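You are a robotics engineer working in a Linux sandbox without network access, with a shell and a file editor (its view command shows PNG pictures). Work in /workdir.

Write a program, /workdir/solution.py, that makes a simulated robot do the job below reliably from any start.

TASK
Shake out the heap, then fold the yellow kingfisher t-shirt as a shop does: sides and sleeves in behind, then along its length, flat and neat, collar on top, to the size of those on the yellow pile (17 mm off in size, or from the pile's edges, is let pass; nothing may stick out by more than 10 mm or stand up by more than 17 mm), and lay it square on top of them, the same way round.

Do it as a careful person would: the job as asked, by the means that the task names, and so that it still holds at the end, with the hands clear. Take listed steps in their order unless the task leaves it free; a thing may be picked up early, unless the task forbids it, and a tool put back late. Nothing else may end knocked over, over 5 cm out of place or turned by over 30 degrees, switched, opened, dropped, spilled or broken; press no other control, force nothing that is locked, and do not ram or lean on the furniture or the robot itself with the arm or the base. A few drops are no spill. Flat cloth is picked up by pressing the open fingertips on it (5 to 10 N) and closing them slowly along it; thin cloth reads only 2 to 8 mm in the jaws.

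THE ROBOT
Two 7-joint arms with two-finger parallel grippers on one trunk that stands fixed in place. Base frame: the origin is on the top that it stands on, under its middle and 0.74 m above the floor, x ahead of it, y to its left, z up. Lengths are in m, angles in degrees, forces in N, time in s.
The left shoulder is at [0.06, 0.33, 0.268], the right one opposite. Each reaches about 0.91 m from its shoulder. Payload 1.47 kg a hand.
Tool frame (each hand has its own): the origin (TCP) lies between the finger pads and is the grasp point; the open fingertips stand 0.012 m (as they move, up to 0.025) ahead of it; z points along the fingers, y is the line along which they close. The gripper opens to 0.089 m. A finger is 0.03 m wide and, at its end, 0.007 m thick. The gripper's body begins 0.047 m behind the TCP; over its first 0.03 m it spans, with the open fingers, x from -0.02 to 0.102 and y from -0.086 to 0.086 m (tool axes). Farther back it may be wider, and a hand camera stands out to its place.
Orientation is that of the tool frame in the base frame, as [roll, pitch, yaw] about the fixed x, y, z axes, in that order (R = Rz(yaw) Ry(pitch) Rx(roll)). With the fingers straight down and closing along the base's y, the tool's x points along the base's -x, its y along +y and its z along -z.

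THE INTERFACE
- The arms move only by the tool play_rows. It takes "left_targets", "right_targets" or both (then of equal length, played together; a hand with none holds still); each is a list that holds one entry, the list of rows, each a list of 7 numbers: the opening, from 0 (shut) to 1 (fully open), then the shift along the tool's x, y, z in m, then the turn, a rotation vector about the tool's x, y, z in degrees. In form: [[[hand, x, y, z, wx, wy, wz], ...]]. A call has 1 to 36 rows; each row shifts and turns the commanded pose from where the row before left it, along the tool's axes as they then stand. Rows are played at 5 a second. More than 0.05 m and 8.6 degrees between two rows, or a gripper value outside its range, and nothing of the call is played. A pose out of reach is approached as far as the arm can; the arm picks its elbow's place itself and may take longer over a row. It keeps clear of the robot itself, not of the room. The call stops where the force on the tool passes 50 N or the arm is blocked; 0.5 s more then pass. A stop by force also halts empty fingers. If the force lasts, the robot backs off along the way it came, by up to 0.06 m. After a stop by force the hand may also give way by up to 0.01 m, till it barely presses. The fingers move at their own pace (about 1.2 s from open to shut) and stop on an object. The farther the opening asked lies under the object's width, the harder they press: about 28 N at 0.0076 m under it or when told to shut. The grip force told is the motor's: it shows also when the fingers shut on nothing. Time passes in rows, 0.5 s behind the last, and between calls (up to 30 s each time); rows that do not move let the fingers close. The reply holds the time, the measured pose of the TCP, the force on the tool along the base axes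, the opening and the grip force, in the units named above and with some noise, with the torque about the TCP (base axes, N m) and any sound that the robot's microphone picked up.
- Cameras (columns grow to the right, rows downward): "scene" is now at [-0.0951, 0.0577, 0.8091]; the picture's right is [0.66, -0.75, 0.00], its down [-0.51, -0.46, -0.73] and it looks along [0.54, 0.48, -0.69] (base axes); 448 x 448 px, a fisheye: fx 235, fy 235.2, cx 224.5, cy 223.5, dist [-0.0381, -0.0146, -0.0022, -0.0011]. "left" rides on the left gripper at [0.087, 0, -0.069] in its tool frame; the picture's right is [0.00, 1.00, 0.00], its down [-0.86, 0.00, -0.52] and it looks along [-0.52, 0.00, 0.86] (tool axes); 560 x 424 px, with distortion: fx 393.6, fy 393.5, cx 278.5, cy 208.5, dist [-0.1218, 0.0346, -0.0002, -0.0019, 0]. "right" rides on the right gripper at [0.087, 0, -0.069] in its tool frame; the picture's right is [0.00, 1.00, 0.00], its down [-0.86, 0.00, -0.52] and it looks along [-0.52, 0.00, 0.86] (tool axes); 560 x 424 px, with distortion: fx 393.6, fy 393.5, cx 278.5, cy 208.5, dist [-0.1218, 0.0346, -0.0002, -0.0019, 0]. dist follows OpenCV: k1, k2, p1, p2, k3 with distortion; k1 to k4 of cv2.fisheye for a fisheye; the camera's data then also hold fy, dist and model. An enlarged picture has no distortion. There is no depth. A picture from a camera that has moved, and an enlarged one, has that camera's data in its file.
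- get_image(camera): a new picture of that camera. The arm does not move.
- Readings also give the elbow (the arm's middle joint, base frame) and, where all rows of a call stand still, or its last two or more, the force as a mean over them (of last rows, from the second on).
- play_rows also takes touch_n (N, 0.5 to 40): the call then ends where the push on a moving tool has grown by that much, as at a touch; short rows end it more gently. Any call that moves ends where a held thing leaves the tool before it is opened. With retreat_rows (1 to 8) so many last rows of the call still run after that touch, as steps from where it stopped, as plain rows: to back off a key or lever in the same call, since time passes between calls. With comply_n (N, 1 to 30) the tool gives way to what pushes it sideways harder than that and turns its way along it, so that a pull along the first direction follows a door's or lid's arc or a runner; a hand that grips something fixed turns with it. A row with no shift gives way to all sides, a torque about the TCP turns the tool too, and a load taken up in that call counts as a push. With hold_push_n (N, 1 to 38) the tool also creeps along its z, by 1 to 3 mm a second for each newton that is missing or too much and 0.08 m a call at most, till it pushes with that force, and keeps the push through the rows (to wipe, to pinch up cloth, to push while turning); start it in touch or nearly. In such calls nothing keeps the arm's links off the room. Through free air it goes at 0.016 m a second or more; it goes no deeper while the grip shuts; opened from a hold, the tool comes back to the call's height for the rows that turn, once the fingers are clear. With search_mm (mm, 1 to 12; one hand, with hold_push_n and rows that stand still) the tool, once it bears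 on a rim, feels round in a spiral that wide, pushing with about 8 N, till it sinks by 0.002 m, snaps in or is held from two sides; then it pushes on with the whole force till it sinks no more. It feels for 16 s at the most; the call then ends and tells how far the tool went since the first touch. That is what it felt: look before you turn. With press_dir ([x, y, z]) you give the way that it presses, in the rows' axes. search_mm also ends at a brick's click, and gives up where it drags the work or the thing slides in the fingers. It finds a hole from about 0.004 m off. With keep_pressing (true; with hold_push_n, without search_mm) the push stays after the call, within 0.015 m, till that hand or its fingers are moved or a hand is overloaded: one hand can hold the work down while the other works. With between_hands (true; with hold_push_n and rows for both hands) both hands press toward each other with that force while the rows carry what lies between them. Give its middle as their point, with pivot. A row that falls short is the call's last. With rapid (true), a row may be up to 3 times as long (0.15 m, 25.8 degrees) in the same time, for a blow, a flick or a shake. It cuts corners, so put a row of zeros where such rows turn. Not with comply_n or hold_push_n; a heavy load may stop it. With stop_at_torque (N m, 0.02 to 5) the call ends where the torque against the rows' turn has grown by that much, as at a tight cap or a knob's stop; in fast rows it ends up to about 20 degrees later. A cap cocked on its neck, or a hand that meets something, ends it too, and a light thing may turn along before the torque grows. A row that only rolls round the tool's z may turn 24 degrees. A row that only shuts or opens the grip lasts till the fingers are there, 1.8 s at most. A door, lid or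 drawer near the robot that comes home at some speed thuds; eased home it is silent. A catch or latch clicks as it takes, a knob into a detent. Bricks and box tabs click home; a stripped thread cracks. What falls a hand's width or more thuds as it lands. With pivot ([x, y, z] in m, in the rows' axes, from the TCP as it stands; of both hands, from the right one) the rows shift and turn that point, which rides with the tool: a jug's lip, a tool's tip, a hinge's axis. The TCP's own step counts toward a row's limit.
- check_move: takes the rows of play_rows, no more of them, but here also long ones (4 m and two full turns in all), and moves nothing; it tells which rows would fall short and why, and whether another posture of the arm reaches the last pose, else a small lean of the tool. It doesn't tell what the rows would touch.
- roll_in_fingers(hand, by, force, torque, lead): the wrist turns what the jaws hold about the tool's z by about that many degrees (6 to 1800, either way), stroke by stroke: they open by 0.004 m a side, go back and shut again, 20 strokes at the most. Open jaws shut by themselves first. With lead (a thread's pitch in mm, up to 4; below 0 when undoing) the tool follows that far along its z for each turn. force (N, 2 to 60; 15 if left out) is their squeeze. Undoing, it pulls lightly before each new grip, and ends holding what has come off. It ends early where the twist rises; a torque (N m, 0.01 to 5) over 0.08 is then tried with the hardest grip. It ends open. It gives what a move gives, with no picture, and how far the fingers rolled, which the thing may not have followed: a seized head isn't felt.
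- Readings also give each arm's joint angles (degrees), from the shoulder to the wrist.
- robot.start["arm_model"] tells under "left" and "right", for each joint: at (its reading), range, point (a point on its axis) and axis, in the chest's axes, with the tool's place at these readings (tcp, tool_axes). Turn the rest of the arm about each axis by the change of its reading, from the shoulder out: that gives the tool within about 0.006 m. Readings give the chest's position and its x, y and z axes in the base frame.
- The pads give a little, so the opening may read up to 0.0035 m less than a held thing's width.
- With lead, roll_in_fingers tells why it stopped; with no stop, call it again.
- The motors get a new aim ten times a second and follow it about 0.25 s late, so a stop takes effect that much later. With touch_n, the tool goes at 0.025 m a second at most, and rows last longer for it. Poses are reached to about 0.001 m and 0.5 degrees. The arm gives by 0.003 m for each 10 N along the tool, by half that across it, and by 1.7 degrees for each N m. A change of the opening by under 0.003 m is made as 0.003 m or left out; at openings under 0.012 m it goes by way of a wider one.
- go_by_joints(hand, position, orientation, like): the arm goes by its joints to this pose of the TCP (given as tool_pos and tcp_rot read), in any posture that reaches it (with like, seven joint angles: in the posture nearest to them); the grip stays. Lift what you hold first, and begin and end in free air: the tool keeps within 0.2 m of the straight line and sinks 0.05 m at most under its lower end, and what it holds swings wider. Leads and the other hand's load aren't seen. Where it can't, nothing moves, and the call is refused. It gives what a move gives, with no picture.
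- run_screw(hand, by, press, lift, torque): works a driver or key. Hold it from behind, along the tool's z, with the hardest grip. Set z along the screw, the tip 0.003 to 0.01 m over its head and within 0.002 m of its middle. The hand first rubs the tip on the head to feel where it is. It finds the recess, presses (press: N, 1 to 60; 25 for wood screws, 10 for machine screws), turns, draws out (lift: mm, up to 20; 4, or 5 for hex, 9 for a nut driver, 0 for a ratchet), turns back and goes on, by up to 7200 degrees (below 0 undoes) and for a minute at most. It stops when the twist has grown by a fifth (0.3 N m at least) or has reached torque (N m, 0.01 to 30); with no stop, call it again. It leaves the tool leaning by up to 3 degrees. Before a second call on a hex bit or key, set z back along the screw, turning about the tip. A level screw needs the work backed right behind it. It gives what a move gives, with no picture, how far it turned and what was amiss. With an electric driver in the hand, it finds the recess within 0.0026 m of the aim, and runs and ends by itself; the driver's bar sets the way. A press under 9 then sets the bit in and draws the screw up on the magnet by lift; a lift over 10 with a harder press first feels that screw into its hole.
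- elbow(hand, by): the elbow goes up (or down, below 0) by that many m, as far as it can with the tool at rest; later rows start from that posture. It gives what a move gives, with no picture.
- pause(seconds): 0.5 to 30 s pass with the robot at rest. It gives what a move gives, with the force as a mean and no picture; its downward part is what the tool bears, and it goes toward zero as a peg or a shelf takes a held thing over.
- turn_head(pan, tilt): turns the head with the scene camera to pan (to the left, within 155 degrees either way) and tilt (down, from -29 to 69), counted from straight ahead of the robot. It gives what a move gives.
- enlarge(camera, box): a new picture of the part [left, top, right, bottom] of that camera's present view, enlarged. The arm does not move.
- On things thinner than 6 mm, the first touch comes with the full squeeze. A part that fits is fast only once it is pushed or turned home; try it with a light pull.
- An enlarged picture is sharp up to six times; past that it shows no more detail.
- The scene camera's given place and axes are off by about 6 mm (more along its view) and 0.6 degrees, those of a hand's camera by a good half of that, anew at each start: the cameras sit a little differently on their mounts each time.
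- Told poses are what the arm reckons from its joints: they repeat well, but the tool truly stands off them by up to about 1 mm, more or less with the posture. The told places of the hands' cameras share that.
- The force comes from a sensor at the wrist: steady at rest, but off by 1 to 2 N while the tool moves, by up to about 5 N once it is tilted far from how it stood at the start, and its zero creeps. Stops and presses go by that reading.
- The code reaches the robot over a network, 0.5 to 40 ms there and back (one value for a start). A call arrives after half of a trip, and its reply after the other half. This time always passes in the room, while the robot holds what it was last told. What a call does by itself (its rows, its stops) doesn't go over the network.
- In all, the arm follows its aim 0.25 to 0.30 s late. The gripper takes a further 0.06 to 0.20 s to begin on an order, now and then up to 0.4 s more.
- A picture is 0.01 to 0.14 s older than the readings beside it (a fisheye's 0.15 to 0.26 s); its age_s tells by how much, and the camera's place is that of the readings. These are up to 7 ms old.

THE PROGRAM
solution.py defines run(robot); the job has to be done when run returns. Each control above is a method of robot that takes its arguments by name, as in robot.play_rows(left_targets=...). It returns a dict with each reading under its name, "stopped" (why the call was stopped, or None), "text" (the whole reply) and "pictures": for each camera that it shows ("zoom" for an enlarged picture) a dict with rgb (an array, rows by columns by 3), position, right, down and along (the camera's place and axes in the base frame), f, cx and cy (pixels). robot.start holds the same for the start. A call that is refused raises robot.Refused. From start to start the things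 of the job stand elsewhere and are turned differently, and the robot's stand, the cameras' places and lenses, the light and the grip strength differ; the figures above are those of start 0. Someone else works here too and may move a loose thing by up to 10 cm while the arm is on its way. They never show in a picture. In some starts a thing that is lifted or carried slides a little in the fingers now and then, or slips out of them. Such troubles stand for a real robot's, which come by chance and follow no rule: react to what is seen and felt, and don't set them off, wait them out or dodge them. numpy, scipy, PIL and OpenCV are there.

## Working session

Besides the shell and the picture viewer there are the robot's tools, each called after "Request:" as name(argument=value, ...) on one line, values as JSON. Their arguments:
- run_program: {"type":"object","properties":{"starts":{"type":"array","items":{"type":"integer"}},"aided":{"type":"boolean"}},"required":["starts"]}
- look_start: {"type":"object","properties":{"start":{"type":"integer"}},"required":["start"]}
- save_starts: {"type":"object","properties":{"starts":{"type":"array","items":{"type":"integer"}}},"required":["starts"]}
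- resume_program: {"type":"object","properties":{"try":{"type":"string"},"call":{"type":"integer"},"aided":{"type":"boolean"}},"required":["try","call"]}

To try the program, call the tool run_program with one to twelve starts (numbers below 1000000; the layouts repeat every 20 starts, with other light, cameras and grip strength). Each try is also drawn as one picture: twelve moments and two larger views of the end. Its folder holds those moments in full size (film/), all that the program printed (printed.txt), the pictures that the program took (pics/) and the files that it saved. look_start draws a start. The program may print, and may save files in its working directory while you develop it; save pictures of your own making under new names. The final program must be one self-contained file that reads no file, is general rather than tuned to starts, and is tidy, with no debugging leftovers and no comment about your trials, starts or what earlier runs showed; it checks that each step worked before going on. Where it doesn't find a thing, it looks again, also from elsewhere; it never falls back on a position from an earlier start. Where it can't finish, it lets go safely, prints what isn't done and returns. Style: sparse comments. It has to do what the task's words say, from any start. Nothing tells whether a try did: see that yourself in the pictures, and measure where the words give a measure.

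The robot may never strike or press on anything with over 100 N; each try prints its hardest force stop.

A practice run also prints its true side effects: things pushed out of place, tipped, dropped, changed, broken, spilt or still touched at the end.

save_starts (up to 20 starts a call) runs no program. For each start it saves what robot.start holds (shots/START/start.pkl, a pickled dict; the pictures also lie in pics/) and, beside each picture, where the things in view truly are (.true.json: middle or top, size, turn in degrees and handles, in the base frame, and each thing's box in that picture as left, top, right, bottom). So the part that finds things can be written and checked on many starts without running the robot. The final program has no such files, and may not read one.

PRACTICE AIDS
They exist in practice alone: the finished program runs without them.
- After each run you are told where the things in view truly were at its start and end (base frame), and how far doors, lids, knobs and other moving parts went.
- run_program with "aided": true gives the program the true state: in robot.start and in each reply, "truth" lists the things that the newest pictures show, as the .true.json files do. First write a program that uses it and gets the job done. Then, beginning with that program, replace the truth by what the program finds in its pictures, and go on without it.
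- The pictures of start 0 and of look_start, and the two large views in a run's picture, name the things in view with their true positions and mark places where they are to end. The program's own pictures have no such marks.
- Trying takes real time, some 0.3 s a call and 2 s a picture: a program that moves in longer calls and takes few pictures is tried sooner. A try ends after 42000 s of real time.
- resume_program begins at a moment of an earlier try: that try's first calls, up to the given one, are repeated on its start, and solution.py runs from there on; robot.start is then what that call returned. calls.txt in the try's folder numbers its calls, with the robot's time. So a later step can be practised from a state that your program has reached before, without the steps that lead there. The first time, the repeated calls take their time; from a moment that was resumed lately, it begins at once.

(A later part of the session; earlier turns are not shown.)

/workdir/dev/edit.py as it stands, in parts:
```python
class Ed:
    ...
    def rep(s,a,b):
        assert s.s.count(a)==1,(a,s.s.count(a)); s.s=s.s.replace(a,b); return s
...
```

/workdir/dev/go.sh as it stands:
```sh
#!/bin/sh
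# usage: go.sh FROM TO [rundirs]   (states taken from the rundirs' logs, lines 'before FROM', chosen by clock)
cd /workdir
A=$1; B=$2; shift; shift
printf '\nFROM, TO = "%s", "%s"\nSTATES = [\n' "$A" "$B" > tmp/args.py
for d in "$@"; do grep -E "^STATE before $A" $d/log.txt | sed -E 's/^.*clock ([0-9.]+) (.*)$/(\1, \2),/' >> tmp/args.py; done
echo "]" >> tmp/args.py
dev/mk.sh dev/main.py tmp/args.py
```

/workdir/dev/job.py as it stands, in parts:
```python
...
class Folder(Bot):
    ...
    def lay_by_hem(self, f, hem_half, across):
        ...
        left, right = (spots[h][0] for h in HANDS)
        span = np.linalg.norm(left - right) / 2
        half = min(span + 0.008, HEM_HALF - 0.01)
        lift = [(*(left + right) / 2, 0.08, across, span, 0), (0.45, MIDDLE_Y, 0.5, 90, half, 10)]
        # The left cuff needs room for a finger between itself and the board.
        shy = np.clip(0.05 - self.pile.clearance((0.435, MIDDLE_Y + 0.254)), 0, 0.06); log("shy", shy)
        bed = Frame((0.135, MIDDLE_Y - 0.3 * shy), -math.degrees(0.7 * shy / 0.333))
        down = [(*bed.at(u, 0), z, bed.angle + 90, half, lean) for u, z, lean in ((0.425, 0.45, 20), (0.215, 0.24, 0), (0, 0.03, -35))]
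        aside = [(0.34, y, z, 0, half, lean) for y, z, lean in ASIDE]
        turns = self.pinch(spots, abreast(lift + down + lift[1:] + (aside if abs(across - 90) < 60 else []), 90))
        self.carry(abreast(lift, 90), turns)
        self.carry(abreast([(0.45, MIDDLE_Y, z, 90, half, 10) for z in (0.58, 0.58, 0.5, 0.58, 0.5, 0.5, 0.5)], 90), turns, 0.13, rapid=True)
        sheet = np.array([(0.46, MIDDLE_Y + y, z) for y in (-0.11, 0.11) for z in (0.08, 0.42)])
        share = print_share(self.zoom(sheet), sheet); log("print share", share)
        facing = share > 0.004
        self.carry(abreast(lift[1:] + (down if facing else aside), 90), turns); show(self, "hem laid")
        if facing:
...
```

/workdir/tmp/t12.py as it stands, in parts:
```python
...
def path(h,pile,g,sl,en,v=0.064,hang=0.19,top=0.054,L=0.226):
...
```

```bash
cd /workdir && cat dev/see.py dev/dbg.py dev/main.py dev/mk.sh; cat tmp/args.py
```

```text
CELL = 0.001
CORNER = np.array([0.0, -0.5])
CELLS = (700, 1200)
GRID = np.stack(np.indices(CELLS), -1) * CELL + CORNER


def plan_view(cam, image, z=0.0):
    """The image as it would look from straight above if all lay at height z, and where it is known."""
    coarse = np.stack(np.indices((CELLS[0] // 10 + 1, CELLS[1] // 10 + 1)), -1) * 10 * CELL + CORNER
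    uv = cam.project(np.dstack([coarse, np.full(coarse.shape[:2], z)])).astype(np.float32)
    at = (np.indices(CELLS) / 10).astype(np.float32)
    uv = np.dstack([ndimage.map_coordinates(uv[..., k], at, order=1) for k in (0, 1)])
    flat, known = (cv2.remap(a.astype(np.float32), uv, None, cv2.INTER_LINEAR) for a in (image, cam.clear))
    return flat, known > 0.99


def table_texture(cam):
    rgb, known = plan_view(cam, cam.rgb)
    soft = cv2.GaussianBlur(rgb, (0, 0), 2) + 4
    tint = soft / soft.sum(2, keepdims=True)
    near = known & (GRID[..., 0] < 0.5)
    yellow = yellowness(soft)
    plain = near & (yellow < np.median(yellow[near]))
    bare = known & (np.linalg.norm(tint - np.median(tint[plain], 0), axis=2) < 0.06)
    grey = np.log(rgb.mean(2) + 8)
    detail = cv2.GaussianBlur(grey, (0, 0), 1.5) - cv2.GaussianBlur(grey, (0, 0), 7)
    return detail * bare, ndimage.minimum_filter(bare, 65)


def matches(a, b, half=24, reach=24):
    """Places where two cameras show the same patch of the table."""
    (da, good_a), (db, good_b) = a, b
    out = []
    for i in range(60, 540, 25):
        for j in range(60, CELLS[1] - 60, 25):
            if not (good_a[i, j] and good_b[i, j]):
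                continue
            wide = half + reach
            score = cv2.matchTemplate(db[i - wide:i + wide + 1, j - wide:j + wide + 1],
                                      da[i - half:i + half + 1, j - half:j + half + 1], cv2.TM_CCOEFF_NORMED)
            k, m = np.unravel_index(np.argmax(score), score.shape)
            if score[k, m] < 0.6 or not (0 < k < 2 * reach and 0 < m < 2 * reach):
                continue
            fine = [0.5 * (s[0] - s[2]) / (s[0] - 2 * s[1] + s[2] - 1e-9) for s in (score[k - 1:k + 2, m], score[k, m - 1:m + 2])]
            out.append([GRID[i, j], GRID[i, j] + (np.array([k, m]) - reach + fine) * CELL])
    return np.array(out).reshape(-1, 2, 2)


def calibrate(cams):
    """Corrections of the camera mounts that make all views of the table agree."""
    names = ("scene", *HANDS)
    textures = [table_texture(c) for c in cams]
    pairs = []
    for i, j in zip(*np.triu_indices(len(cams), 1)):
        found = matches(textures[i], textures[j]) if cams[j].name != "scene" else []
        if len(found):
            pairs.append([(cams[k], np.c_[found[:, n], np.zeros(len(found))] - cams[k].pos) for n, k in enumerate((i, j))])
    spread = np.outer([1, 0.6, 0.6], [0.006] * 3 + [0.01] * 3)

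    def landing(cam, rays, fixes):
        true = cam.corrected(fixes[names.index(cam.name)])
        d = rays @ cam.R.T @ true.R
        return true.pos[:2] - d[:, :2] * (true.pos[2] / d[:, 2:])

    def misfit(x):
        fixes = x.reshape(3, 6) * spread
        return np.concatenate([x] + [(landing(*a, fixes) - landing(*b, fixes)).ravel() / 0.001 for a, b in pairs])

    x = least_squares(misfit, np.zeros(18), loss="soft_l1").x
    fit = least_squares(misfit, x, loss="cauchy")
    log("calibration", len(fit.fun) // 2, "median mm", np.median(np.abs(fit.fun[18:])).round(2), fit.x.round(1))
    return dict(zip(names, fit.x.reshape(3, 6) * spread))


def yellowness(rgb):
    r, g, b = np.moveaxis(np.asarray(rgb, np.float32), -1, 0)
    return (np.minimum(r, g) - b) / (np.maximum(r, g) + 6)


def yellow(cam):
    """Above 0 where the picture shows the shirts' colour, in light, in shade or in glare."""
    r, g, b = np.moveaxis(cv2.GaussianBlur(cam.rgb.astype(np.float32), (0, 0), 0.6), -1, 0)
    depth = g - b - 0.6 * np.abs(r - g)
    purity = depth / (g + 6)
    sure = (purity > 0.42) & (depth > 35)
    usual, tone = (np.percentile(depth[sure], 70), np.median(purity[sure])) if sure.sum() > 200 else (150, 0.55)
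    lit = np.minimum(depth / usual - 0.5, np.maximum(purity - tone + 0.22, (g - 200) / 100))
    shaded = np.minimum(purity - np.clip(tone - 0.14, 0.36, 0.46), depth / usual - 0.35)
    glare = np.min([g - 230, g - b - 30, 0.35 * (g - b) - (r - g)], 0) / 100 - (cam.name != "scene")
    return np.max([lit, shaded, glare], 0)


def print_share(cam, outline3):
    """How much of what lies within these points shows the bird's blue."""
    inside = np.zeros(cam.rgb.shape[:2], np.uint8)
    cv2.fillConvexPoly(inside, cv2.convexHull(cam.project(outline3).round().astype(np.int32)), 1)
    r, g, b = cv2.GaussianBlur(cam.rgb.astype(np.float32), (0, 0), 1)[inside > 0].T
    return np.mean((b > 1.3 * r) & (b > g) & (b > 60))


def blobs(mask, least=0.004):
    """Outlines of the mask's parts in m, the largest first."""
    mask = cv2.morphologyEx(mask.astype(np.uint8), cv2.MORPH_OPEN, np.ones((3, 3), np.uint8))
    found = cv2.findContours(mask, cv2.RETR_EXTERNAL, cv2.CHAIN_APPROX_NONE)[0]
    found = sorted((c for c in found if cv2.contourArea(c) * CELL**2 > least), key=cv2.contourArea, reverse=True)
    return [c[:, 0, ::-1] * CELL + CORNER for c in found]


def cells(points):
    return tuple(np.round((points - CORNER) / CELL).astype(int).T)


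def filled(outline, grow=0.0):
    mask = np.zeros(CELLS, np.uint8)
    pts = np.round((outline - CORNER) / CELL).astype(np.int32)[:, ::-1].copy()
    cv2.fillPoly(mask, [pts], 1)
    if grow:
        cv2.polylines(mask, [pts], True, int(grow > 0), int(2 * abs(grow) / CELL))
    return mask > 0


def hull(points):
    corners = cv2.convexHull(points.astype(np.float32))[:, 0]
    return np.vstack([np.linspace(a, b, int(np.linalg.norm(b - a) / CELL) + 1, endpoint=False)
                      for a, b in zip(corners, np.roll(corners, -1, 0))])


def raised(points, z):
    return np.c_[points, np.full(len(points), z)]


def cloth_mask(cam, z):
    score, known = plan_view(cam, yellow(cam), z)
    return (score > 0) & known


def on_board(cam, outline, z):
    rgb, known = plan_view(cam, cam.rgb, z)
    ring = rgb[filled(outline, 0.015) & ~filled(outline, 0.005) & known]
    return len(ring) > 0 and np.mean(ring[:, 0] > 0.97 * ring[:, 1]) > 0.5


def bare_share(cam, region, z):
    """How much of the region shows a colour other than the shirts'."""
    rgb, known = plan_view(cam, cam.rgb, z)
    bare = ~cloth_mask(cam, z) & (np.ptp(rgb, axis=2) > 0.15 * rgb.max(2)) & (rgb.max(2) > 45)
    return (bare & region & known).sum() / max((region & known).sum(), 1)


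def same_shape(a, b):
    """Whether two outlines differ by little more than a shift and a turn."""
    a, b = (o - GRID[filled(o)].mean(0) for o in (a, b))
    turned = [Frame((0, 0), angle).of(a) for angle in range(-30, 31, 2)]
    return min(max(cKDTree(p).query(q)[0].max() for p, q in ((t, b), (b, t))) for t in turned) < 0.018


def height_of(top, other, outline, z):
    """Height at which two cameras agree best on what the first shows inside the outline."""
    px = top.project(raised(GRID[filled(outline, -0.015)][::7], z))
    tints = [cv2.GaussianBlur(yellowness(c.rgb), (0, 0), 1) for c in (top, other)]

    def sample(k, at):
        return ndimage.map_coordinates(tints[k], at.T[::-1], order=1, mode="nearest")

    heights = np.arange(0.0, 0.15, 0.001)
    fits = [np.corrcoef(sample(0, px), sample(1, other.project(top.on_plane(px, h))))[0, 1] for h in heights]
    log("height", heights[np.argmax(fits)], max(fits))
    return heights[np.argmax(fits)]


class Frame:
    """Axes on the table: u along the angle, v to its left."""

    def __init__(self, origin, angle):
        self.origin, self.angle = np.array(origin, float), angle
        self.U, self.V = unit(angle), unit(angle + 90)

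    def at(self, u, v):
        return self.origin + u * self.U + v * self.V

    def of(self, xy):
        return (np.asarray(xy) - self.origin) @ np.array([self.U, self.V]).T


def edge_line(uv, side, low, high):
    """Slope and offset of the outline's left (1) or right (-1) edge between two values of u."""
    stations = np.arange(low, high, 0.004)
    rim = [(u, side * (side * uv[np.abs(uv[:, 0] - u) < 0.002, 1]).max(initial=-1)) for u in stations]
    u, v = np.array(rim).T
    keep = np.abs(v) < 1
    if keep.sum() < 4:
        raise Upset("the shirt does not have the expected outline")
    for _ in range(3):
        line = np.polyfit(u[keep], v[keep], 1)
        off = np.abs(np.polyval(line, u) - v)
        keep = off <= max(0.0015, np.percentile(off, 70))
    return line


def folded_shirt(outline):
    """Middle and axis (from the collar to the fold), length and width of a folded shirt seen from above."""
    middle, (a, b), angle = cv2.minAreaRect(outline.astype(np.float32))
    f = Frame(middle, angle + 90 * (b > a))
    u = f.of(GRID[filled(outline)])[:, 0]
    f = Frame(middle, f.angle + 180 * ((u < u.min() + 0.02).sum() > (u > u.max() - 0.02).sum()))
    uv = f.of(outline)
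    slopes = [edge_line(uv, s, -0.075, 0.085)[0] for s in (1, -1)] + [-edge_line(uv[:, ::-1], 1, -0.07, 0.07)[0]]
    f = Frame(middle, nearest(f.angle + math.degrees(np.median(slopes)), 0))
    uv = f.of(outline)
    left, right = (edge_line(uv, s, -0.075, 0.085)[1] for s in (1, -1))
    fold, tips = edge_line(uv[:, ::-1], 1, -0.07, 0.07)[1], uv[:, 0].min()
    return Frame(f.at((fold + tips) / 2, (left + right) / 2), f.angle), fold - tips, left - right


def edge_at(uv, side, u, reach=0.01):
    return np.polyval(edge_line(uv, side, u - reach, u + reach + 1e-6), u)


def corners_of(outline, reach=25, widest=128):
    """Indices of the outline's outward corners."""
    back, ahead = (np.roll(outline, k, 0) - outline for k in (reach, -reach))
    turn = back[:, 0] * ahead[:, 1] - back[:, 1] * ahead[:, 0]
    angle = np.degrees(np.arctan2(np.abs(turn), (back * ahead).sum(1)))
    angle[~filled(outline)[cells(outline + (back + ahead) / 3)]] = 180
    angle += 1e-6 * np.arange(len(angle))
    return np.flatnonzero((angle < widest) & (angle == ndimage.minimum_filter1d(angle, 2 * reach, mode="wrap")))


def find_hem(outline):
    """Frame at the middle of a straight edge as long as the hem, with u into the cloth, and half its length."""
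    inside = GRID[filled(outline)][::5]
    best, found = 0.3, None
    for a, b in itertools.permutations(outline[corners_of(outline)], 2):
        half = np.linalg.norm(a - b) / 2
        if not 0.85 < half / HEM_HALF < 1.08:
            continue
        f = Frame((a + b) / 2, heading(a - b) - 90)
        u, v = f.of(inside).T
        band = (u > 0) & (u < 0.07) & (np.abs(v) < half)
        stray = (u < 0.07) & (np.abs(v) < half + 0.08) & ~band
        misfit = abs(1 - (band.sum() - stray.sum()) * 5 * CELL**2 / (0.14 * half)) + abs(1 - half / HEM_HALF)
        if misfit < best:
            best, found = misfit, (f, half)
    log("hem misfit", round(best, 2))
    return found


def body_of(outline, upto):
    """Frame at the middle of the near edge, along the sides as far as u = upto; the width and the length."""
    f = Frame((outline[:, 0].min(), outline[:, 1].mean()), 0)
    for _ in range(3):
        left, right = (edge_line(f.of(outline), s, 0.025, upto) for s in (1, -1))
        f = Frame(f.at(0, (left[1] + right[1]) / 2), f.angle + math.degrees(math.atan((left[0] + right[0]) / 2)))
        width = np.polyval(left - right, upto / 2)
        f = Frame(f.at(edge_at(f.of(outline)[:, ::-1], -1, 0, 0.4 * width), 0), f.angle)
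    return f, width, f.of(outline)[:, 0].max()


def far_ends(outline, clearance, span):
    """Two corners for the left and the right hand, as near to span apart as can be, each with the heading into the cloth."""
    points = outline[::3]
    worth = np.zeros(len(points))
    worth[corners_of(outline, 15, 135) // 3] = 0.03
    worth = ndimage.maximum_filter1d(worth, 7, mode="wrap") - (points[:, 0] > 0.535) - (points[:, 0] < 0.12)
    worth -= clearance(points) < 0.025
    left, right = (worth - (np.linalg.norm(points - SHOULDER[h], axis=1) < 0.25) for h in HANDS)
    apart = points[:, None] - points
    score = -np.abs(np.linalg.norm(apart, axis=2) - span) + left[:, None] + right - (apart @ unit(80) < 0)
    inside = GRID[filled(outline)]
    ends = points[list(np.unravel_index(np.argmax(score), score.shape))]
    return [(p, heading(inside[np.linalg.norm(inside - p, axis=1) < 0.035].mean(0) - p)) for p in ends]

import time as _time, pickle as _pickle
_T0 = _time.time()
_STARTS = {0: [0.5007, -0.003, 0.3144], 1: [0.4618, -0.0264, 0.3261], 2: [0.4627, 0.0064, 0.3609], 3: [0.3878, -0.0519, 0.3375], 4: [0.4627, -0.0102, 0.3358], 5: [0.3859, -0.066, 0.3247], 6: [0.4627, -0.0012, 0.3509], 7: [0.3903, -0.0321, 0.3118], 8: [0.3898, -0.0339, 0.3165], 9: [0.3858, -0.0645, 0.2943], 10: [0.384, -0.0782, 0.3371], 11: [0.4601, -0.046, 0.3534], 12: [0.3847, -0.0723, 0.3281], 13: [0.4584, -0.0595, 0.2746], 14: [0.4626, -0.0163, 0.364], 15: [0.5016, -0.0277, 0.2801], 16: [0.4628, -0.008, 0.2821], 17: [0.4625, -0.0178, 0.3654], 18: [0.389, -0.0469, 0.2867], 19: [0.3897, -0.0384, 0.3253]}
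_print = print
def log(*a):
    a = [str(x).replace('np.float64', '') for x in a]
    with open("log.txt", "a") as f:
        _print(*a, file=f)
def which(robot):
    p = np.array(robot.start["right_tool_pos"])
    return min(_STARTS, key=lambda i: np.linalg.norm(p - _STARTS[i]))
def truth(b):
    for t in (b.last.get("truth") or []):
        if "kingfisher" in t.get("name", ""):
            return t
def show(b, tag="", q=False):
    r = b.last
    log("##", tag, "t=%.1f real=%d" % (r["clock"], _time.time() - _T0), "stop=%s" % r.get("stopped") if r.get("stopped") else "")
    for h in HANDS:
        p = b.pose(h)
        log("   ", h[0], r[h + "_tool_pos"], p[3:6].round().tolist(), "F", r[h + "_ft_force"], "op", r[h + "_opening"], r[h+"_grasp_force"], "elb", r[h+"_elbow"][0], r[h + "_joint angles"] if q else "")
    t = truth(b)
    if t: log("    T", t.get("own_corners"), "neck", t.get("neck"), "open", t.get("lies_open"), "top", t.get("top_z"))
MODEL = {'left': {'at': [48.9, -33.88, -26.42, 123.46, -14.38, 87.72, -152.88], 'range': [[-175.0, 175.0], [-116.0, 118.0], [-175.0, 175.0], [-3.0, 181.0], [-175.0, 175.0], [-95.0, 178.0], [-175.0, 175.0]], 'point': [[0.06, 0.33, 0.0], [0.06, 0.33, 0.0], [-0.0474, 0.4531, 0.2433], [-0.0041, 0.439, 0.2695], [0.3121, 0.2989, 0.3303], [0.3121, 0.2989, 0.3303], [0.3796, 0.2643, 0.2332]], 'axis': [[0.0, 0.0, -1.0], [0.7536, 0.6574, 0.0], [0.3664, -0.42, -0.8303], [0.4321, 0.8671, -0.248], [-0.8895, 0.4551, 0.0414], [0.4555, 0.8903, 0.0002], [0.0014, -0.0009, 1.0]], 'slides': [False, False, False, False, False, False, False], 'tcp': [0.3794, 0.2645, 0.0834], 'tool_axes': [[-1.0, -0.0005, 0.0014], [-0.0005, 1.0, 0.0009], [-0.0014, 0.0009, -1.0]]}, 'right': {'at': [25.79, 4.89, 11.9, 95.12, -0.98, 80.08, -142.15], 'range': [[-175.0, 175.0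], [-116.0, 118.0], [-175.0, 175.0], [-3.0, 181.0], [-175.0, 175.0], [-95.0, 178.0], [-175.0, 175.0]], 'point': [[0.06, -0.33, 0.0], [0.06, -0.33, 0.0], [0.0825, -0.3191, 0.292], [0.1239, -0.2871, 0.2876], [0.4018, -0.0731, 0.305], [0.4018, -0.0731, 0.305], [0.4618, -0.0265, 0.208]], 'axis': [[0.0, 0.0, 1.0], [-0.4351, 0.9004, 0.0], [0.0768, 0.0371, 0.9964], [-0.6107, 0.7917, 0.0176], [0.7781, 0.6041, -0.1721], [-0.6131, 0.79, 0.0008], [-0.0004, 0.0007, -1.0]], 'slides': [False, False, False, False, False, False, False], 'tcp': [0.4617, -0.0264, 0.0582], 'tool_axes': [[-1.0, 0.0006, 0.0004], [0.0006, 1.0, 0.0007], [-0.0004, 0.0007, -1.0]]}}
def dbg_look(b, h):
    b.look(h)

def dump(job, tag):
    p = job.pile
    log("STATE", tag, repr(dict(fix={k: v.round(6).tolist() for k, v in job.fix.items()},
        pile=[p.frame.origin.round(5).tolist(), round(float(p.frame.angle), 3), *map(float, p[1:])])))

def report(job):
    ts = job.last.get("truth") or []
    t = truth(job); p = [x for x in ts if x["name"].startswith("folded")]
    if t and p:
        p = max(p, key=lambda x: x["centre"][2]); f = Frame(p["centre"][:2], p["yaw"] - 90)
        log("REPORT pile", p["centre"], p["yaw"], "corners", (f.of(np.array(t["corners"])[:, :2]) * 1000).round().tolist(),
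            "neck", (f.of(t["neck"][:2]) * 1000).round(), "own", (f.of(np.array(t["own_corners"])[:, :2]) * 1000).round().tolist(), "top", t["top_z"], "centre", (f.of(t["centre"][:2]) * 1000).round(), t["centre"][2])

def end_views(job):
    C = job.pile.frame.origin
    job.look_down(C, [90])
    job.stage({"left": [P(C + [0, -0.25], 0.11, 270, (0, 85), 0.34)] * 2}, (0,)); job.look("left")
    show(job, "end"); report(job)
    job.park()

NAMES = "spread sleeves right left up stack smooth views".split()

def run(robot):
    global RETRIES
    RETRIES = 2
    job = Folder(robot)
    job.first, job.final = NAMES.index(FROM), NAMES.index(TO)
    if STATES:
        STATE = min(STATES, key=lambda s: abs(s[0] - robot.start['clock']))[1]
        job.head = job.look("scene"); job.shakes = 1
        job.fix = {k: np.array(v) for k, v in STATE["fix"].items()}
        o, a, *rest = STATE["pile"]; job.pile = Pile(Frame(o, a), *rest)
        if FROM == "sleeves": job.survey()
    else:
        job.tune_cameras(); job.find_pile(); log([t for t in job.last.get("truth") or [] if t["name"].startswith("folded")][-1:])
    try:
        job.fold_and_stack()
        if job.final >= 6:
            dump(job, "before smooth clock %.1f" % job.last["clock"])
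            job.smooth(); end_views(job); log("FAULTS", job.faults())
        else:
            job.survey()
    except (Upset, robot.Refused) as why:
        log("GAVE UP", why); job.let_go()
    dump(job, "end clock %.1f" % job.last["clock"])
#!/bin/sh
cd /workdir; cat dev/base.py dev/arm.py dev/stage.py dev/see.py dev/job.py dev/dbg.py "$@" > solution.py; python3 -m py_compile solution.py

FROM, TO = "spread", "spread"
STATES = [
]
```

```bash
cd /workdir && python3 - <<'E'
import sys; sys.path.insert(0,'dev')
from edit import Ed
with Ed('job.py') as e:
    e.rep("aside = [(0.34, y, z, 0, half, lean)", "aside = [(0.35, y, z, 0, half, lean)")
E
cat dev/edit.py; cat tmp/t26.py | head -50; cat dev/sum.sh; cat dev/ends.py; nproc; ls runs | tail -12
```

```text
class Ed:
    def __init__(s,p): s.p='/workdir/dev/'+p; s.s=open(s.p).read()
    def rep(s,a,b):
        assert s.s.count(a)==1,(a,s.s.count(a)); s.s=s.s.replace(a,b); return s
    def all(s,a,b):
        assert a in s.s,a; s.s=s.s.replace(a,b); return s
    def cut(s,a,b,new):
        i=s.s.index(a); j=s.s.index(b,i) if b else len(s.s); s.s=s.s[:i]+new+s.s[j:]; return s
    def __enter__(s): return s
    def __exit__(s,t,*a):
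        if t is None: open(s.p,'w').write(s.s)
import sys; sys.path.insert(0,'/workdir/tmp')
from t20 import *
for run,n,k,h in (('038_start204',106,85,None),('038_start210',114,84,135),('038_start112',114,85,135),('038_start200',96,0,118)):
    r,j,P=mk(run); print('==',run)
    if k:
        m.print_share=lambda *a:1
        r.scene=P+'%03d_zoom.png'%k; j.survey(); j.lay_by_hem(*m.find_hem(j.outline),180)
    r.scene=P+'%03d_zoom.png'%n; j.fold_side(-1)
    if h: r.scene=P+'%03d_zoom.png'%h; j.fold_side(1)
#!/bin/sh
# short log
for d in "$@"; do echo "=== $d"; grep -v "^STATE" $d/log.txt | grep -vE "^    [lr] |rooms|^stage room 0.(0[1-9]|1|00[4-9])|^    T|^(left|right)_|chest|head pan|joints allow|## (pressed|shut|survey|patted|drawn|half|folded|collar|laid|lifted|released|end)|^calib|^ *-?[0-9.]+ .*\]$|^height|^\[\{|^held|^hem now|^before crease|misfit 0.3|^wood scene 0.[01]|^clearance 0.[1-9]|## felt" | sed -E 's/ real=[0-9]+//; s/\{.left.: \(\[.*//' | uniq | cut -c1-230; done
# montage per run: flat, half, strip, package(top), final top, final side
import sys,glob,re,os
sys.path.insert(0,'/workdir/dev'); import mont,cv2
ims=[]
for d in sys.argv[1:]:
    fs=sorted(glob.glob(d+'/pics/*.png')); kind=[f[:-4].split('_')[-1] for f in fs]
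    sv=[fs[i+1] for i in range(len(fs)-1) if kind[i]=='scene' and kind[i+1]=='zoom'][1:]
    lefts=[f for f,k in zip(fs,kind) if k=='left']
    pk=[f for f in lefts if f>sv[-1]][:1]
    row=sv[-5:-2]+pk+lefts[-3:-1]
    for f in (row+[row[-1]]*6)[:6]:
        im=cv2.imread(f); cv2.putText(im,f[5:].replace('pics/','').replace('_start','/')[:-4],(2,22),0,0.7,(0,0,255),2); ims.append(im)
mont.mont(ims,'tmp/m.jpg',6,320,270)
2
032_start3
032_start6
033_start10
033_start12
033_start3
033_start4
036_start3
037_start4
038_start112
038_start200
038_start204
038_start210
```

```bash
cd /workdir && dev/go.sh spread views && cp dev/job.py tmp/job_039.py && cat tmp/t20.py | head -40; timeout 500 python3 tmp/t26.py 2>&1 | tail -30 | cut -c1-200
```

```text
import sys; sys.path.insert(0,'/workdir/dev')
from mock import *
import ast
m=fake.sol(); m.show=lambda b,t='',q=0: None; m.dbg_look=lambda b,h:0; m.end_views=lambda j:0
def state(run):
    l=[l for l in open('runs/%s/log.txt'%run) if l.startswith('STATE')][0]; return ast.literal_eval(l[l.index('{'):])
def mk(run):
    r=Mock(); j=m.Folder(r); S=state(run); j.fix={k:np.array(v) for k,v in S['fix'].items()}
    o,a,*rest=S['pile']; j.pile=m.Pile(m.Frame(o,a),*rest); P='runs/%s/pics/'%run
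    r.scene=P+'005_scene.png'; j.head=j.look('scene'); j.has_moved=lambda:0; j.find_pile=lambda:0; r.hand=[P+'021_left.png']
    return r,j,P
def moved(j,dy,da):
    def survey(z=0.005):
        j.park(); j.cam=j.look('scene'); o=m.blobs(j.loose_cloth(j.cam,z))[0]
        f=m.Frame((0.1,-0.01),0); g=m.Frame((0.1,-0.01+dy),da); uv=f.of(o); j.outline=g.origin+uv@np.array([g.U,g.V]); return j.outline
    j.survey=survey
if __name__=="__main__":
  for dy,da in ((0,0),(-0.015,-6)):
    print('=====',dy,da)
    r,j,P=mk('031_start7')
    if dy: j.pile=j.pile._replace(frame=m.Frame((0.334,0.389),-6))
    m.print_share=lambda *a:1
    r.scene=P+'084_zoom.png'; j.survey(); print('hem'); j.lay_by_hem(*m.find_hem(j.outline),180)
    moved(j,dy,da)
    r.scene=P+'105_zoom.png'; j.survey(); print('sleeves',j.lies_flat()); f,w,l=m.body_of(j.outline,0.22); j.brush(f,l,['left']); j.brush(f,l,m.HANDS); j.splay(f); j.sleeves_out()
    print('right'); j.fold_side(-1)
    r.scene=P+'134_zoom.png'; print('left'); j.fold_side(1)
    r.scene=P+'154_zoom.png'; print('up'); z=j.zoom
    def zoom(p): r.scene=P+'165_zoom.png'; return z(p)
    j.zoom=zoom
    try: j.fold_up()
    except m.Upset as e: print('UPSET',e)
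   rooms [0.08  0.023 0.073] links 0.073
   rooms [0.08  0.035 0.068] links 0.068
   rooms [0.078 0.035 0.082] links 0.082
   rooms [0.076 0.035 0.085] links 0.093
   rooms [0.063 0.014 0.023] links 0.023
stage room 0.014 {'left': ([27.0, -2.0, 0.0, 133.0, 0.0, 49.0, 13.0], np.float64(0.0)), 'right': ([0.0, 23.0, 75.0, 121.0, -27.0, 56.0, 97.0], np.float64(0.0))}
== 038_start200
wood scene 0.0
side -1 [ 0.1065 -0.0198] -5.7 0.3257 0.4426 line [ 0.1272 -0.1138] [ 0.4655 -0.1478]
CURLED
clearance 0.5050003276757533
past base 21.178587995310473
   cuff [ 0.3276 -0.2055] hem [ 0.0238 -0.1439]
   rooms [0.042 0.054 0.058] links 0.099
   rooms [0.049 0.054 0.054] links 0.09
   rooms [0.049 0.053 0.054] links 0.092
   rooms [0.049 0.053 0.054] links 0.093
   rooms [0.042 0.05  0.027] links 0.071
stage room 0.027 {'left': ([0.0, 23.0, 75.0, 121.0, -27.0, 56.0, 106.0], np.float64(0.0)), 'right': ([37.0, -16.0, -25.0, 146.0, -9.0, 49.0, 18.0], np.float64(0.0))}
wood scene 0.0
side 1 [0.1094 0.018 ] -5.9 0.2502 0.4403 line [0.1453 0.0734] [0.4832 0.0363]
clearance 0.0632804959281594
past base 0.0
   cuff [0.3088 0.1988] hem [0.0219 0.1055]
   rooms [0.069 0.038 0.065] links 0.065
   rooms [0.069 0.033 0.086] links 0.086
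   rooms [0.072 0.033 0.076] links 0.076
   rooms [0.071 0.033 0.087] links 0.087
   rooms [0.051 0.012 0.043] links 0.043
stage room 0.012 {'left': ([48.0, -9.0, -25.0, 139.0, -5.0, 49.0, 51.0], np.float64(0.0)), 'right': ([0.0, 23.0, 75.0, 121.0, -27.0, 56.0, 96.0], np.float64(0.0))}
```

Request:
run_program(starts=[204,112,210,205], aided=true)

```text
start 204: the program ran to its end; ended at 654 s after 390 calls; force stops 0; side effects: none; picture: runs/039_start204/film.png
truly, at the start (base frame, m): yellow kingfisher t-shirt middle [0.299, 0.087, 0.032], its own corners (two of the hem, then the upper outer ends) [[0.295, 0.166, 0.001], [0.304, 0.094, 0.001], [0.201, 0.038, 0.001], [0.376, 0.142, 0.001]], the middle of its top edge [0.277, 0.003, 0.005], 20% lying open; folded yellow t-shirt middle [0.34, 0.399, 0.043], turned 84.0 degrees; folded yellow t-shirt middle [0.33, 0.401, 0.022], turned 82.0 degrees; shirt ware board middle [0.334, 0.395, 0.006], turned 83.0 degrees
truly, at the end (base frame, m): yellow kingfisher t-shirt middle [0.23, -0.052, 0.015], its own corners (two of the hem, then the upper outer ends) [[0.303, -0.151, 0.002], [0.244, -0.189, 0.004], [0.266, -0.172, 0.014], [0.182, 0.128, 0.013]], the middle of its top edge [0.285, 0.053, 0.002], 40% lying open; folded yellow t-shirt middle [0.34, 0.399, 0.043], turned 84.0 degrees; folded yellow t-shirt middle [0.33, 0.401, 0.022], turned 82.0 degrees; shirt ware board middle [0.334, 0.395, 0.006], turned 83.0 degrees

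start 112: the program ran to its end; ended at 649 s after 349 calls; force stops 0; side effects: none; picture: runs/039_start112/film.png
truly, at the start (base frame, m): yellow kingfisher t-shirt middle [0.299, 0.087, 0.032], its own corners (two of the hem, then the upper outer ends) [[0.295, 0.166, 0.001], [0.304, 0.094, 0.001], [0.201, 0.038, 0.001], [0.376, 0.142, 0.001]], the middle of its top edge [0.277, 0.003, 0.005], 20% lying open; folded yellow t-shirt middle [0.358, 0.388, 0.043], turned 88.0 degrees; folded yellow t-shirt middle [0.348, 0.387, 0.022], turned 85.0 degrees; shirt ware board middle [0.353, 0.384, 0.006], turned 87.0 degrees
truly, at the end (base frame, m): yellow kingfisher t-shirt middle [0.382, 0.386, 0.065], its own corners (two of the hem, then the upper outer ends) [[0.271, 0.371, 0.06], [0.26, 0.429, 0.061], [0.429, 0.375, 0.059], [0.376, 0.426, 0.075]], the middle of its top edge [0.27, 0.385, 0.065], 28% lying open; folded yellow t-shirt middle [0.358, 0.388, 0.043], turned 88.0 degrees; folded yellow t-shirt middle [0.348, 0.387, 0.022], turned 85.0 degrees; shirt ware board middle [0.353, 0.384, 0.006], turned 87.0 degrees

start 210: the program ran to its end; ended at 446 s after 236 calls; force stops 0; side effects: none; picture: runs/039_start210/film.png
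truly, at the start (base frame, m): yellow kingfisher t-shirt middle [0.299, 0.087, 0.032], its own corners (two of the hem, then the upper outer ends) [[0.295, 0.166, 0.001], [0.304, 0.094, 0.001], [0.201, 0.038, 0.001], [0.376, 0.142, 0.001]], the middle of its top edge [0.277, 0.003, 0.005], 20% lying open; folded yellow t-shirt middle [0.334, 0.391, 0.043], turned 84.0 degrees; folded yellow t-shirt middle [0.324, 0.394, 0.022], turned 82.0 degrees; shirt ware board middle [0.328, 0.387, 0.006], turned 83.0 degrees
truly, at the end (base frame, m): yellow kingfisher t-shirt middle [0.35, 0.39, 0.065], its own corners (two of the hem, then the upper outer ends) [[0.262, 0.372, 0.059], [0.258, 0.437, 0.058], [0.369, 0.408, 0.068], [0.338, 0.434, 0.068]], the middle of its top edge [0.235, 0.396, 0.057], 28% lying open; folded yellow t-shirt middle [0.334, 0.392, 0.043], turned 84.0 degrees; folded yellow t-shirt middle [0.324, 0.394, 0.022], turned 82.0 degrees; shirt ware board middle [0.328, 0.387, 0.006], turned 83.0 degrees

start 205: the program ran to its end; ended at 425 s after 224 calls; force stops 0; side effects: none; picture: runs/039_start205/film.png
truly, at the start (base frame, m): yellow kingfisher t-shirt middle [0.299, 0.087, 0.032], its own corners (two of the hem, then the upper outer ends) [[0.295, 0.166, 0.001], [0.304, 0.094, 0.001], [0.201, 0.038, 0.001], [0.376, 0.142, 0.001]], the middle of its top edge [0.277, 0.003, 0.005], 20% lying open; folded yellow t-shirt middle [0.339, 0.43, 0.043], turned 95.0 degrees; folded yellow t-shirt middle [0.327, 0.422, 0.022], turned 92.0 degrees; shirt ware board middle [0.334, 0.424, 0.006], turned 94.0 degrees
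truly, at the end (base frame, m): yellow kingfisher t-shirt middle [0.36, 0.429, 0.066], its own corners (two of the hem, then the upper outer ends) [[0.242, 0.401, 0.069], [0.263, 0.46, 0.057], [0.37, 0.474, 0.065], [0.385, 0.386, 0.066]], the middle of its top edge [0.253, 0.408, 0.073], 26% lying open; folded yellow t-shirt middle [0.339, 0.429, 0.043], turned 95.0 degrees; folded yellow t-shirt middle [0.327, 0.422, 0.022], turned 92.0 degrees; shirt ware board middle [0.334, 0.424, 0.006], turned 94.0 degrees
```

```bash
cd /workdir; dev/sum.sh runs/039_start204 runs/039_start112
```

```text
=== runs/039_start204
pile [0.3391 0.397 ] -5.0 [0.2207 0.1802 0.047 ]
## stretched 0.255 t=63.3 
cuff print share 0.026577684111930688
## cuffs laid t=71.1 
hem misfit 0.16
flat? [ 0.3603 -0.1197] 51.6 0.3827 [0.335  0.2549]
hem misfit 0.16
shy 0.04599026126574753
print share 0.0
## hem laid t=102.3 
SHORT 0.013 []
hem misfit 0.08
shy 0.04599026126574753
stage room -0.002 
print share 0.013426535431425407
## hem laid t=137.2 
## stretched 0.233 t=171.2 
cuff print share 0.0
## cuffs laid t=178.8 
## stretched 0.166 t=208.3 
cuff print share 0.0
## cuffs laid t=216.0 
## stretched 0.201 t=248.8 
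cuff print share 0.0
## cuffs laid t=256.6 
hem misfit 0.27
shy 0.04599026126574753
stage room 0.001 
MISS ['right']
UPSET in spread the cloth slipped out of the fingers
## upset t=290.1 
## stretched 0.214 t=328.0 
cuff print share 0.0
## cuffs laid t=336.5 
## stretched 0.183 t=370.9 
cuff print share 0.015431448308160636
## cuffs laid t=379.4 
## stretched 0.205 t=411.4 
cuff print share 0.0
## cuffs laid t=419.2 
UPSET in spread the shirt was moved
## upset t=438.1 
## stretched 0.180 t=466.8 
cuff print share 0.0349139445029856
## cuffs laid t=474.5 
## stretched 0.243 t=512.7 
cuff print share 0.0
## cuffs laid t=520.5 
## stretched 0.196 t=548.0 
cuff print share 0.0
## cuffs laid t=555.9 
## stretched 0.172 t=591.1 
cuff print share 0.0
## cuffs laid t=599.0 
## stretched 0.150 t=633.9 
cuff print share 0.0
## cuffs laid t=641.9 
hem misfit 0.18
flat? [0.1627 0.0194] -52.4 0.2317 [0.2538 0.2594]
hem misfit 0.18
shy 0.04599026126574753
stage room -0.023 
UPSET in spread the shirt lies out of the arms' reach
## upset t=651.8 
GAVE UP the shirt lies out of the arms' reach
=== runs/039_start112
pile [0.3582 0.3881] -1.5 [0.2201 0.1785 0.046 ]
## stretched 0.255 t=63.6 
cuff print share 0.027467988434531184
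## cuffs laid t=71.4 
hem misfit 0.17
flat? [ 0.4113 -0.2085] 86.8 0.2383 [0.3459 0.4387]
hem misfit 0.17
shy 0.047214712403403795
print share 0.0
## hem laid t=101.9 
SHORT 0.013 []
hem misfit 0.08
shy 0.047214712403403795
stage room -0.003 
## still closing t=123.2 
## still closing t=124.4 
print share 0.010735949865424015
## hem laid t=137.9 
hem misfit 0.29
shy 0.047214712403403795
print share 0.0
## hem laid t=171.2 
SHORT 0.014 []
hem misfit 0.26
shy 0.047214712403403795
stage room 0.000 
print share 0.029837705379022215
## hem laid t=203.0 
hem misfit 0.03
## stretched 0.227 t=237.7 
cuff print share 0.0
## cuffs laid t=245.5 
## stretched 0.223 t=279.0 
cuff print share 0.01590251961999174
## cuffs laid t=286.7 
hem misfit 0.16
flat? [0.3793 0.1416] -64.1 0.2659 [0.2963 0.3834]
hem misfit 0.16
shy 0.047214712403403795
print share 0.0
## hem laid t=319.6 
SHORT 0.014 []
hem misfit 0.09
shy 0.047214712403403795
stage room -0.002 
print share 0.01149921664725023
## hem laid t=352.7 
hem misfit 0.2
flat? [ 0.0949 -0.0192] -3.9 0.3119 [0.4479 0.4402]
side -1 [ 0.0953 -0.019 ] -3.8 0.3116 0.4476 line [ 0.1193 -0.1106] [ 0.4585 -0.1332]
past base 19.613214925040786
   cuff [ 0.3212 -0.2382] hem [ 0.0275 -0.1424]
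side 1 [0.0978 0.0184] -6.3 0.2455 0.4451 line [0.1341 0.074 ] [0.4726 0.0424]
clearance 0.04963707500280192
past base 0.0
   cuff [0.3209 0.2129] hem [0.019 0.102]
strip [ 0.0958 -0.0138] -5.2 0.1853 0.4435 [(0.02, (0.0864), (-0.0872)), (0.1, (0.0912), (-0.0915)), (0.2, (0.0932), (-0.0948)), (0.3, (0.0932), (-0.0846)), (0.35, (0.0933), (-0.0923)), (0.4, (0.0914), (-0.0914))]
lines {'left': (0.0376), 'right': (0.0541)}
pile [0.358  0.3873] -1.3 [0.2191 0.1789 0.048 ]
package [ 0.3177 -0.0099] -8.4 0.1889 0.225
REPORT pile [0.358, 0.388, 0.043] 88.0 corners [[116.0, -92.0], [110.0, 95.0], [-101.0, 87.0], [-82.0, -85.0]] neck [-92.  -2.] own [[-87.0, -18.0], [-99.0, 38.0], [72.0, -11.0], [16.0, 39.0]] top 0.093 centre [23. -1.] 0.067
REPORT pile [0.358, 0.388, 0.043] 88.0 corners [[117.0, -93.0], [111.0, 96.0], [-100.0, 88.0], [-86.0, -83.0]] neck [-88.  -6.] own [[-86.0, -20.0], [-99.0, 38.0], [71.0, -11.0], [17.0, 39.0]] top 0.084 centre [24. -1.] 0.065
over [ 0.01    0.0055 -0.0032  0.0078] 0.028481634256531132
FAULTS []
```

```bash
cd /workdir && dev/sum.sh runs/039_start210 runs/039_start205; python3 dev/ends.py runs/039_start112 runs/039_start210 runs/039_start205
```

```text
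=== runs/039_start210
pile [0.3342 0.3895] -4.9 [0.22   0.1792 0.046 ]
## stretched 0.254 t=63.7 
cuff print share 0.026513589073743068
## cuffs laid t=72.1 
hem misfit 0.17
flat? [ 0.3704 -0.1522] 64.3 0.3595 [0.3719 0.2801]
hem misfit 0.17
shy 0.0533378241485522
print share 0.0
## hem laid t=104.6 
SHORT 0.012 []
hem misfit 0.1
shy 0.0533378241485522
stage room -0.002 
print share 0.013759345145666011
## hem laid t=137.7 
hem misfit 0.19
flat? [ 0.0908 -0.0183] -9.1 0.3231 [0.4393 0.4413]
side -1 [ 0.0909 -0.0183] -9.1 0.323 0.4414 line [ 0.1062 -0.112 ] [ 0.442  -0.1658]
past base 24.522986575569394
   cuff [ 0.3364 -0.2405] hem [ 0.0247 -0.1423]
SHORT 0.036 ['left hand out of reach, approached as far as the arm can: row 4 (row 4: the arm would meet the other arm; short by 0.018 m and 0.0 degrees)']
STOPPED clock: 173.8
left hand out of reach, approached as far as the arm can: row 4 (row 4: the arm would meet the other arm; short by 0.018 m and 0.0 degrees)
UPSET in right a move ended early (it fell short)
## upset t=173.8 
side -1 [ 0.0909 -0.0182] -9.1 0.323 0.4414 line [ 0.1063 -0.1119] [ 0.442  -0.1657]
past base 24.408191425085686
   cuff [ 0.3364 -0.2406] hem [ 0.0248 -0.1422]
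side 1 [0.0961 0.0186] -10.5 0.2517 0.4413 line [0.1361 0.0695] [0.472  0.0172]
CURLED
past base 0.0
   cuff [0.3263 0.1715] hem [0.0198 0.1038]
strip [ 0.0897 -0.0165] -8.5 0.1881 0.4413 [(0.02, (0.0901), (-0.0853)), (0.1, (0.0958), (-0.0918)), (0.2, (0.0943), (-0.0961)), (0.3, (0.0921), (-0.0915)), (0.35, (0.0919), (-0.0917)), (0.4, (0.0834), (-0.0875))]
lines {'left': (0.0359), 'right': (0.034)}
pile [0.3339 0.3892] -5.2 [0.2209 0.1802 0.045 ]
package [ 0.3269 -0.04  ] -12.0 0.1959 0.2174
REPORT pile [0.334, 0.392, 0.043] 84.0 corners [[104.0, 97.0], [-97.0, 86.0], [-79.0, -91.0], [102.0, -95.0]] neck [-100.   -4.] own [[-71.0, -25.0], [-81.0, 37.0], [33.0, 19.0], [-1.0, 44.0]] top 0.092 centre [15.  1.] 0.067
REPORT pile [0.334, 0.392, 0.043] 84.0 corners [[106.0, 96.0], [-98.0, 89.0], [-84.0, -95.0], [110.0, -91.0]] neck [-99.  -6.] own [[-70.0, -27.0], [-80.0, 37.0], [33.0, 20.0], [-0.0, 42.0]] top 0.083 centre [16. -0.] 0.065
over [ 0.0051  0.0091 -0.0008  0.0091] 0.02886447988765172
FAULTS []
=== runs/039_start205
pile [0.3377 0.4267] 4.3 [0.2172 0.1794 0.05  ]
## stretched 0.220 t=62.0 
cuff print share 0.009532082199922281
## cuffs laid t=69.8 
hem misfit 0.1
shy 0.0001616501751692187
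print share 0.0
## hem laid t=101.8 
SHORT 0.014 []
hem misfit 0.1
shy 0.0001616501751692187
stage room -0.002 
print share 0.012220563270815863
## hem laid t=135.1 
hem misfit 0.22
flat? [ 0.0937 -0.0099] 0.4 0.3249 [0.4417 0.441 ]
side -1 [ 0.0937 -0.0097] 0.3 0.325 0.4411 line [ 0.1241 -0.0998] [ 0.4641 -0.0982]
CURLED
past base 8.166998423475238
   cuff [ 0.3261 -0.203 ] hem [ 0.0245 -0.1431]
side 1 [0.0956 0.0234] 1.3 0.2542 0.4399 line [0.1243 0.0812] [0.4643 0.0847]
CURLED
past base 0.0
   cuff [0.3249 0.1568] hem [0.0281 0.1055]
## still closing t=212.2 
## still closing t=213.4 
strip [ 0.0936 -0.0136] 1.2 0.1765 0.4426 [(0.02, (0.0872), (-0.0824)), (0.1, (0.0881), (-0.0884)), (0.2, (0.0875), (-0.0876)), (0.3, (0.0894), (-0.0867)), (0.35, (0.0902), (-0.0894)), (0.4, (0.0884), (-0.0889))]
lines {'left': (0.034), 'right': (0.0391)}
pile [0.3386 0.4284] 4.4 [0.2195 0.1812 0.045 ]
package [ 0.3321 -0.0039] -2.6 0.1783 0.2185
## still closing t=315.7 
## still closing t=316.9 
REPORT pile [0.339, 0.429, 0.043] 95.0 corners [[113.0, -84.0], [114.0, 82.0], [-96.0, 89.0], [-93.0, -73.0]] neck [-89. -13.] own [[-99.0, -18.0], [-73.0, 38.0], [40.0, 44.0], [39.0, -46.0]] top 0.096 centre [20. -2.] 0.069
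REPORT pile [0.339, 0.429, 0.043] 95.0 corners [[116.0, -83.0], [116.0, 83.0], [-96.0, 89.0], [-94.0, -75.0]] neck [-88. -13.] own [[-99.0, -19.0], [-73.0, 38.0], [35.0, 42.0], [42.0, -47.0]] top 0.086 centre [21. -2.] 0.066
over [ 0.0096  0.0011 -0.0049  0.0063] 0.03143632879045997
FAULTS []
```

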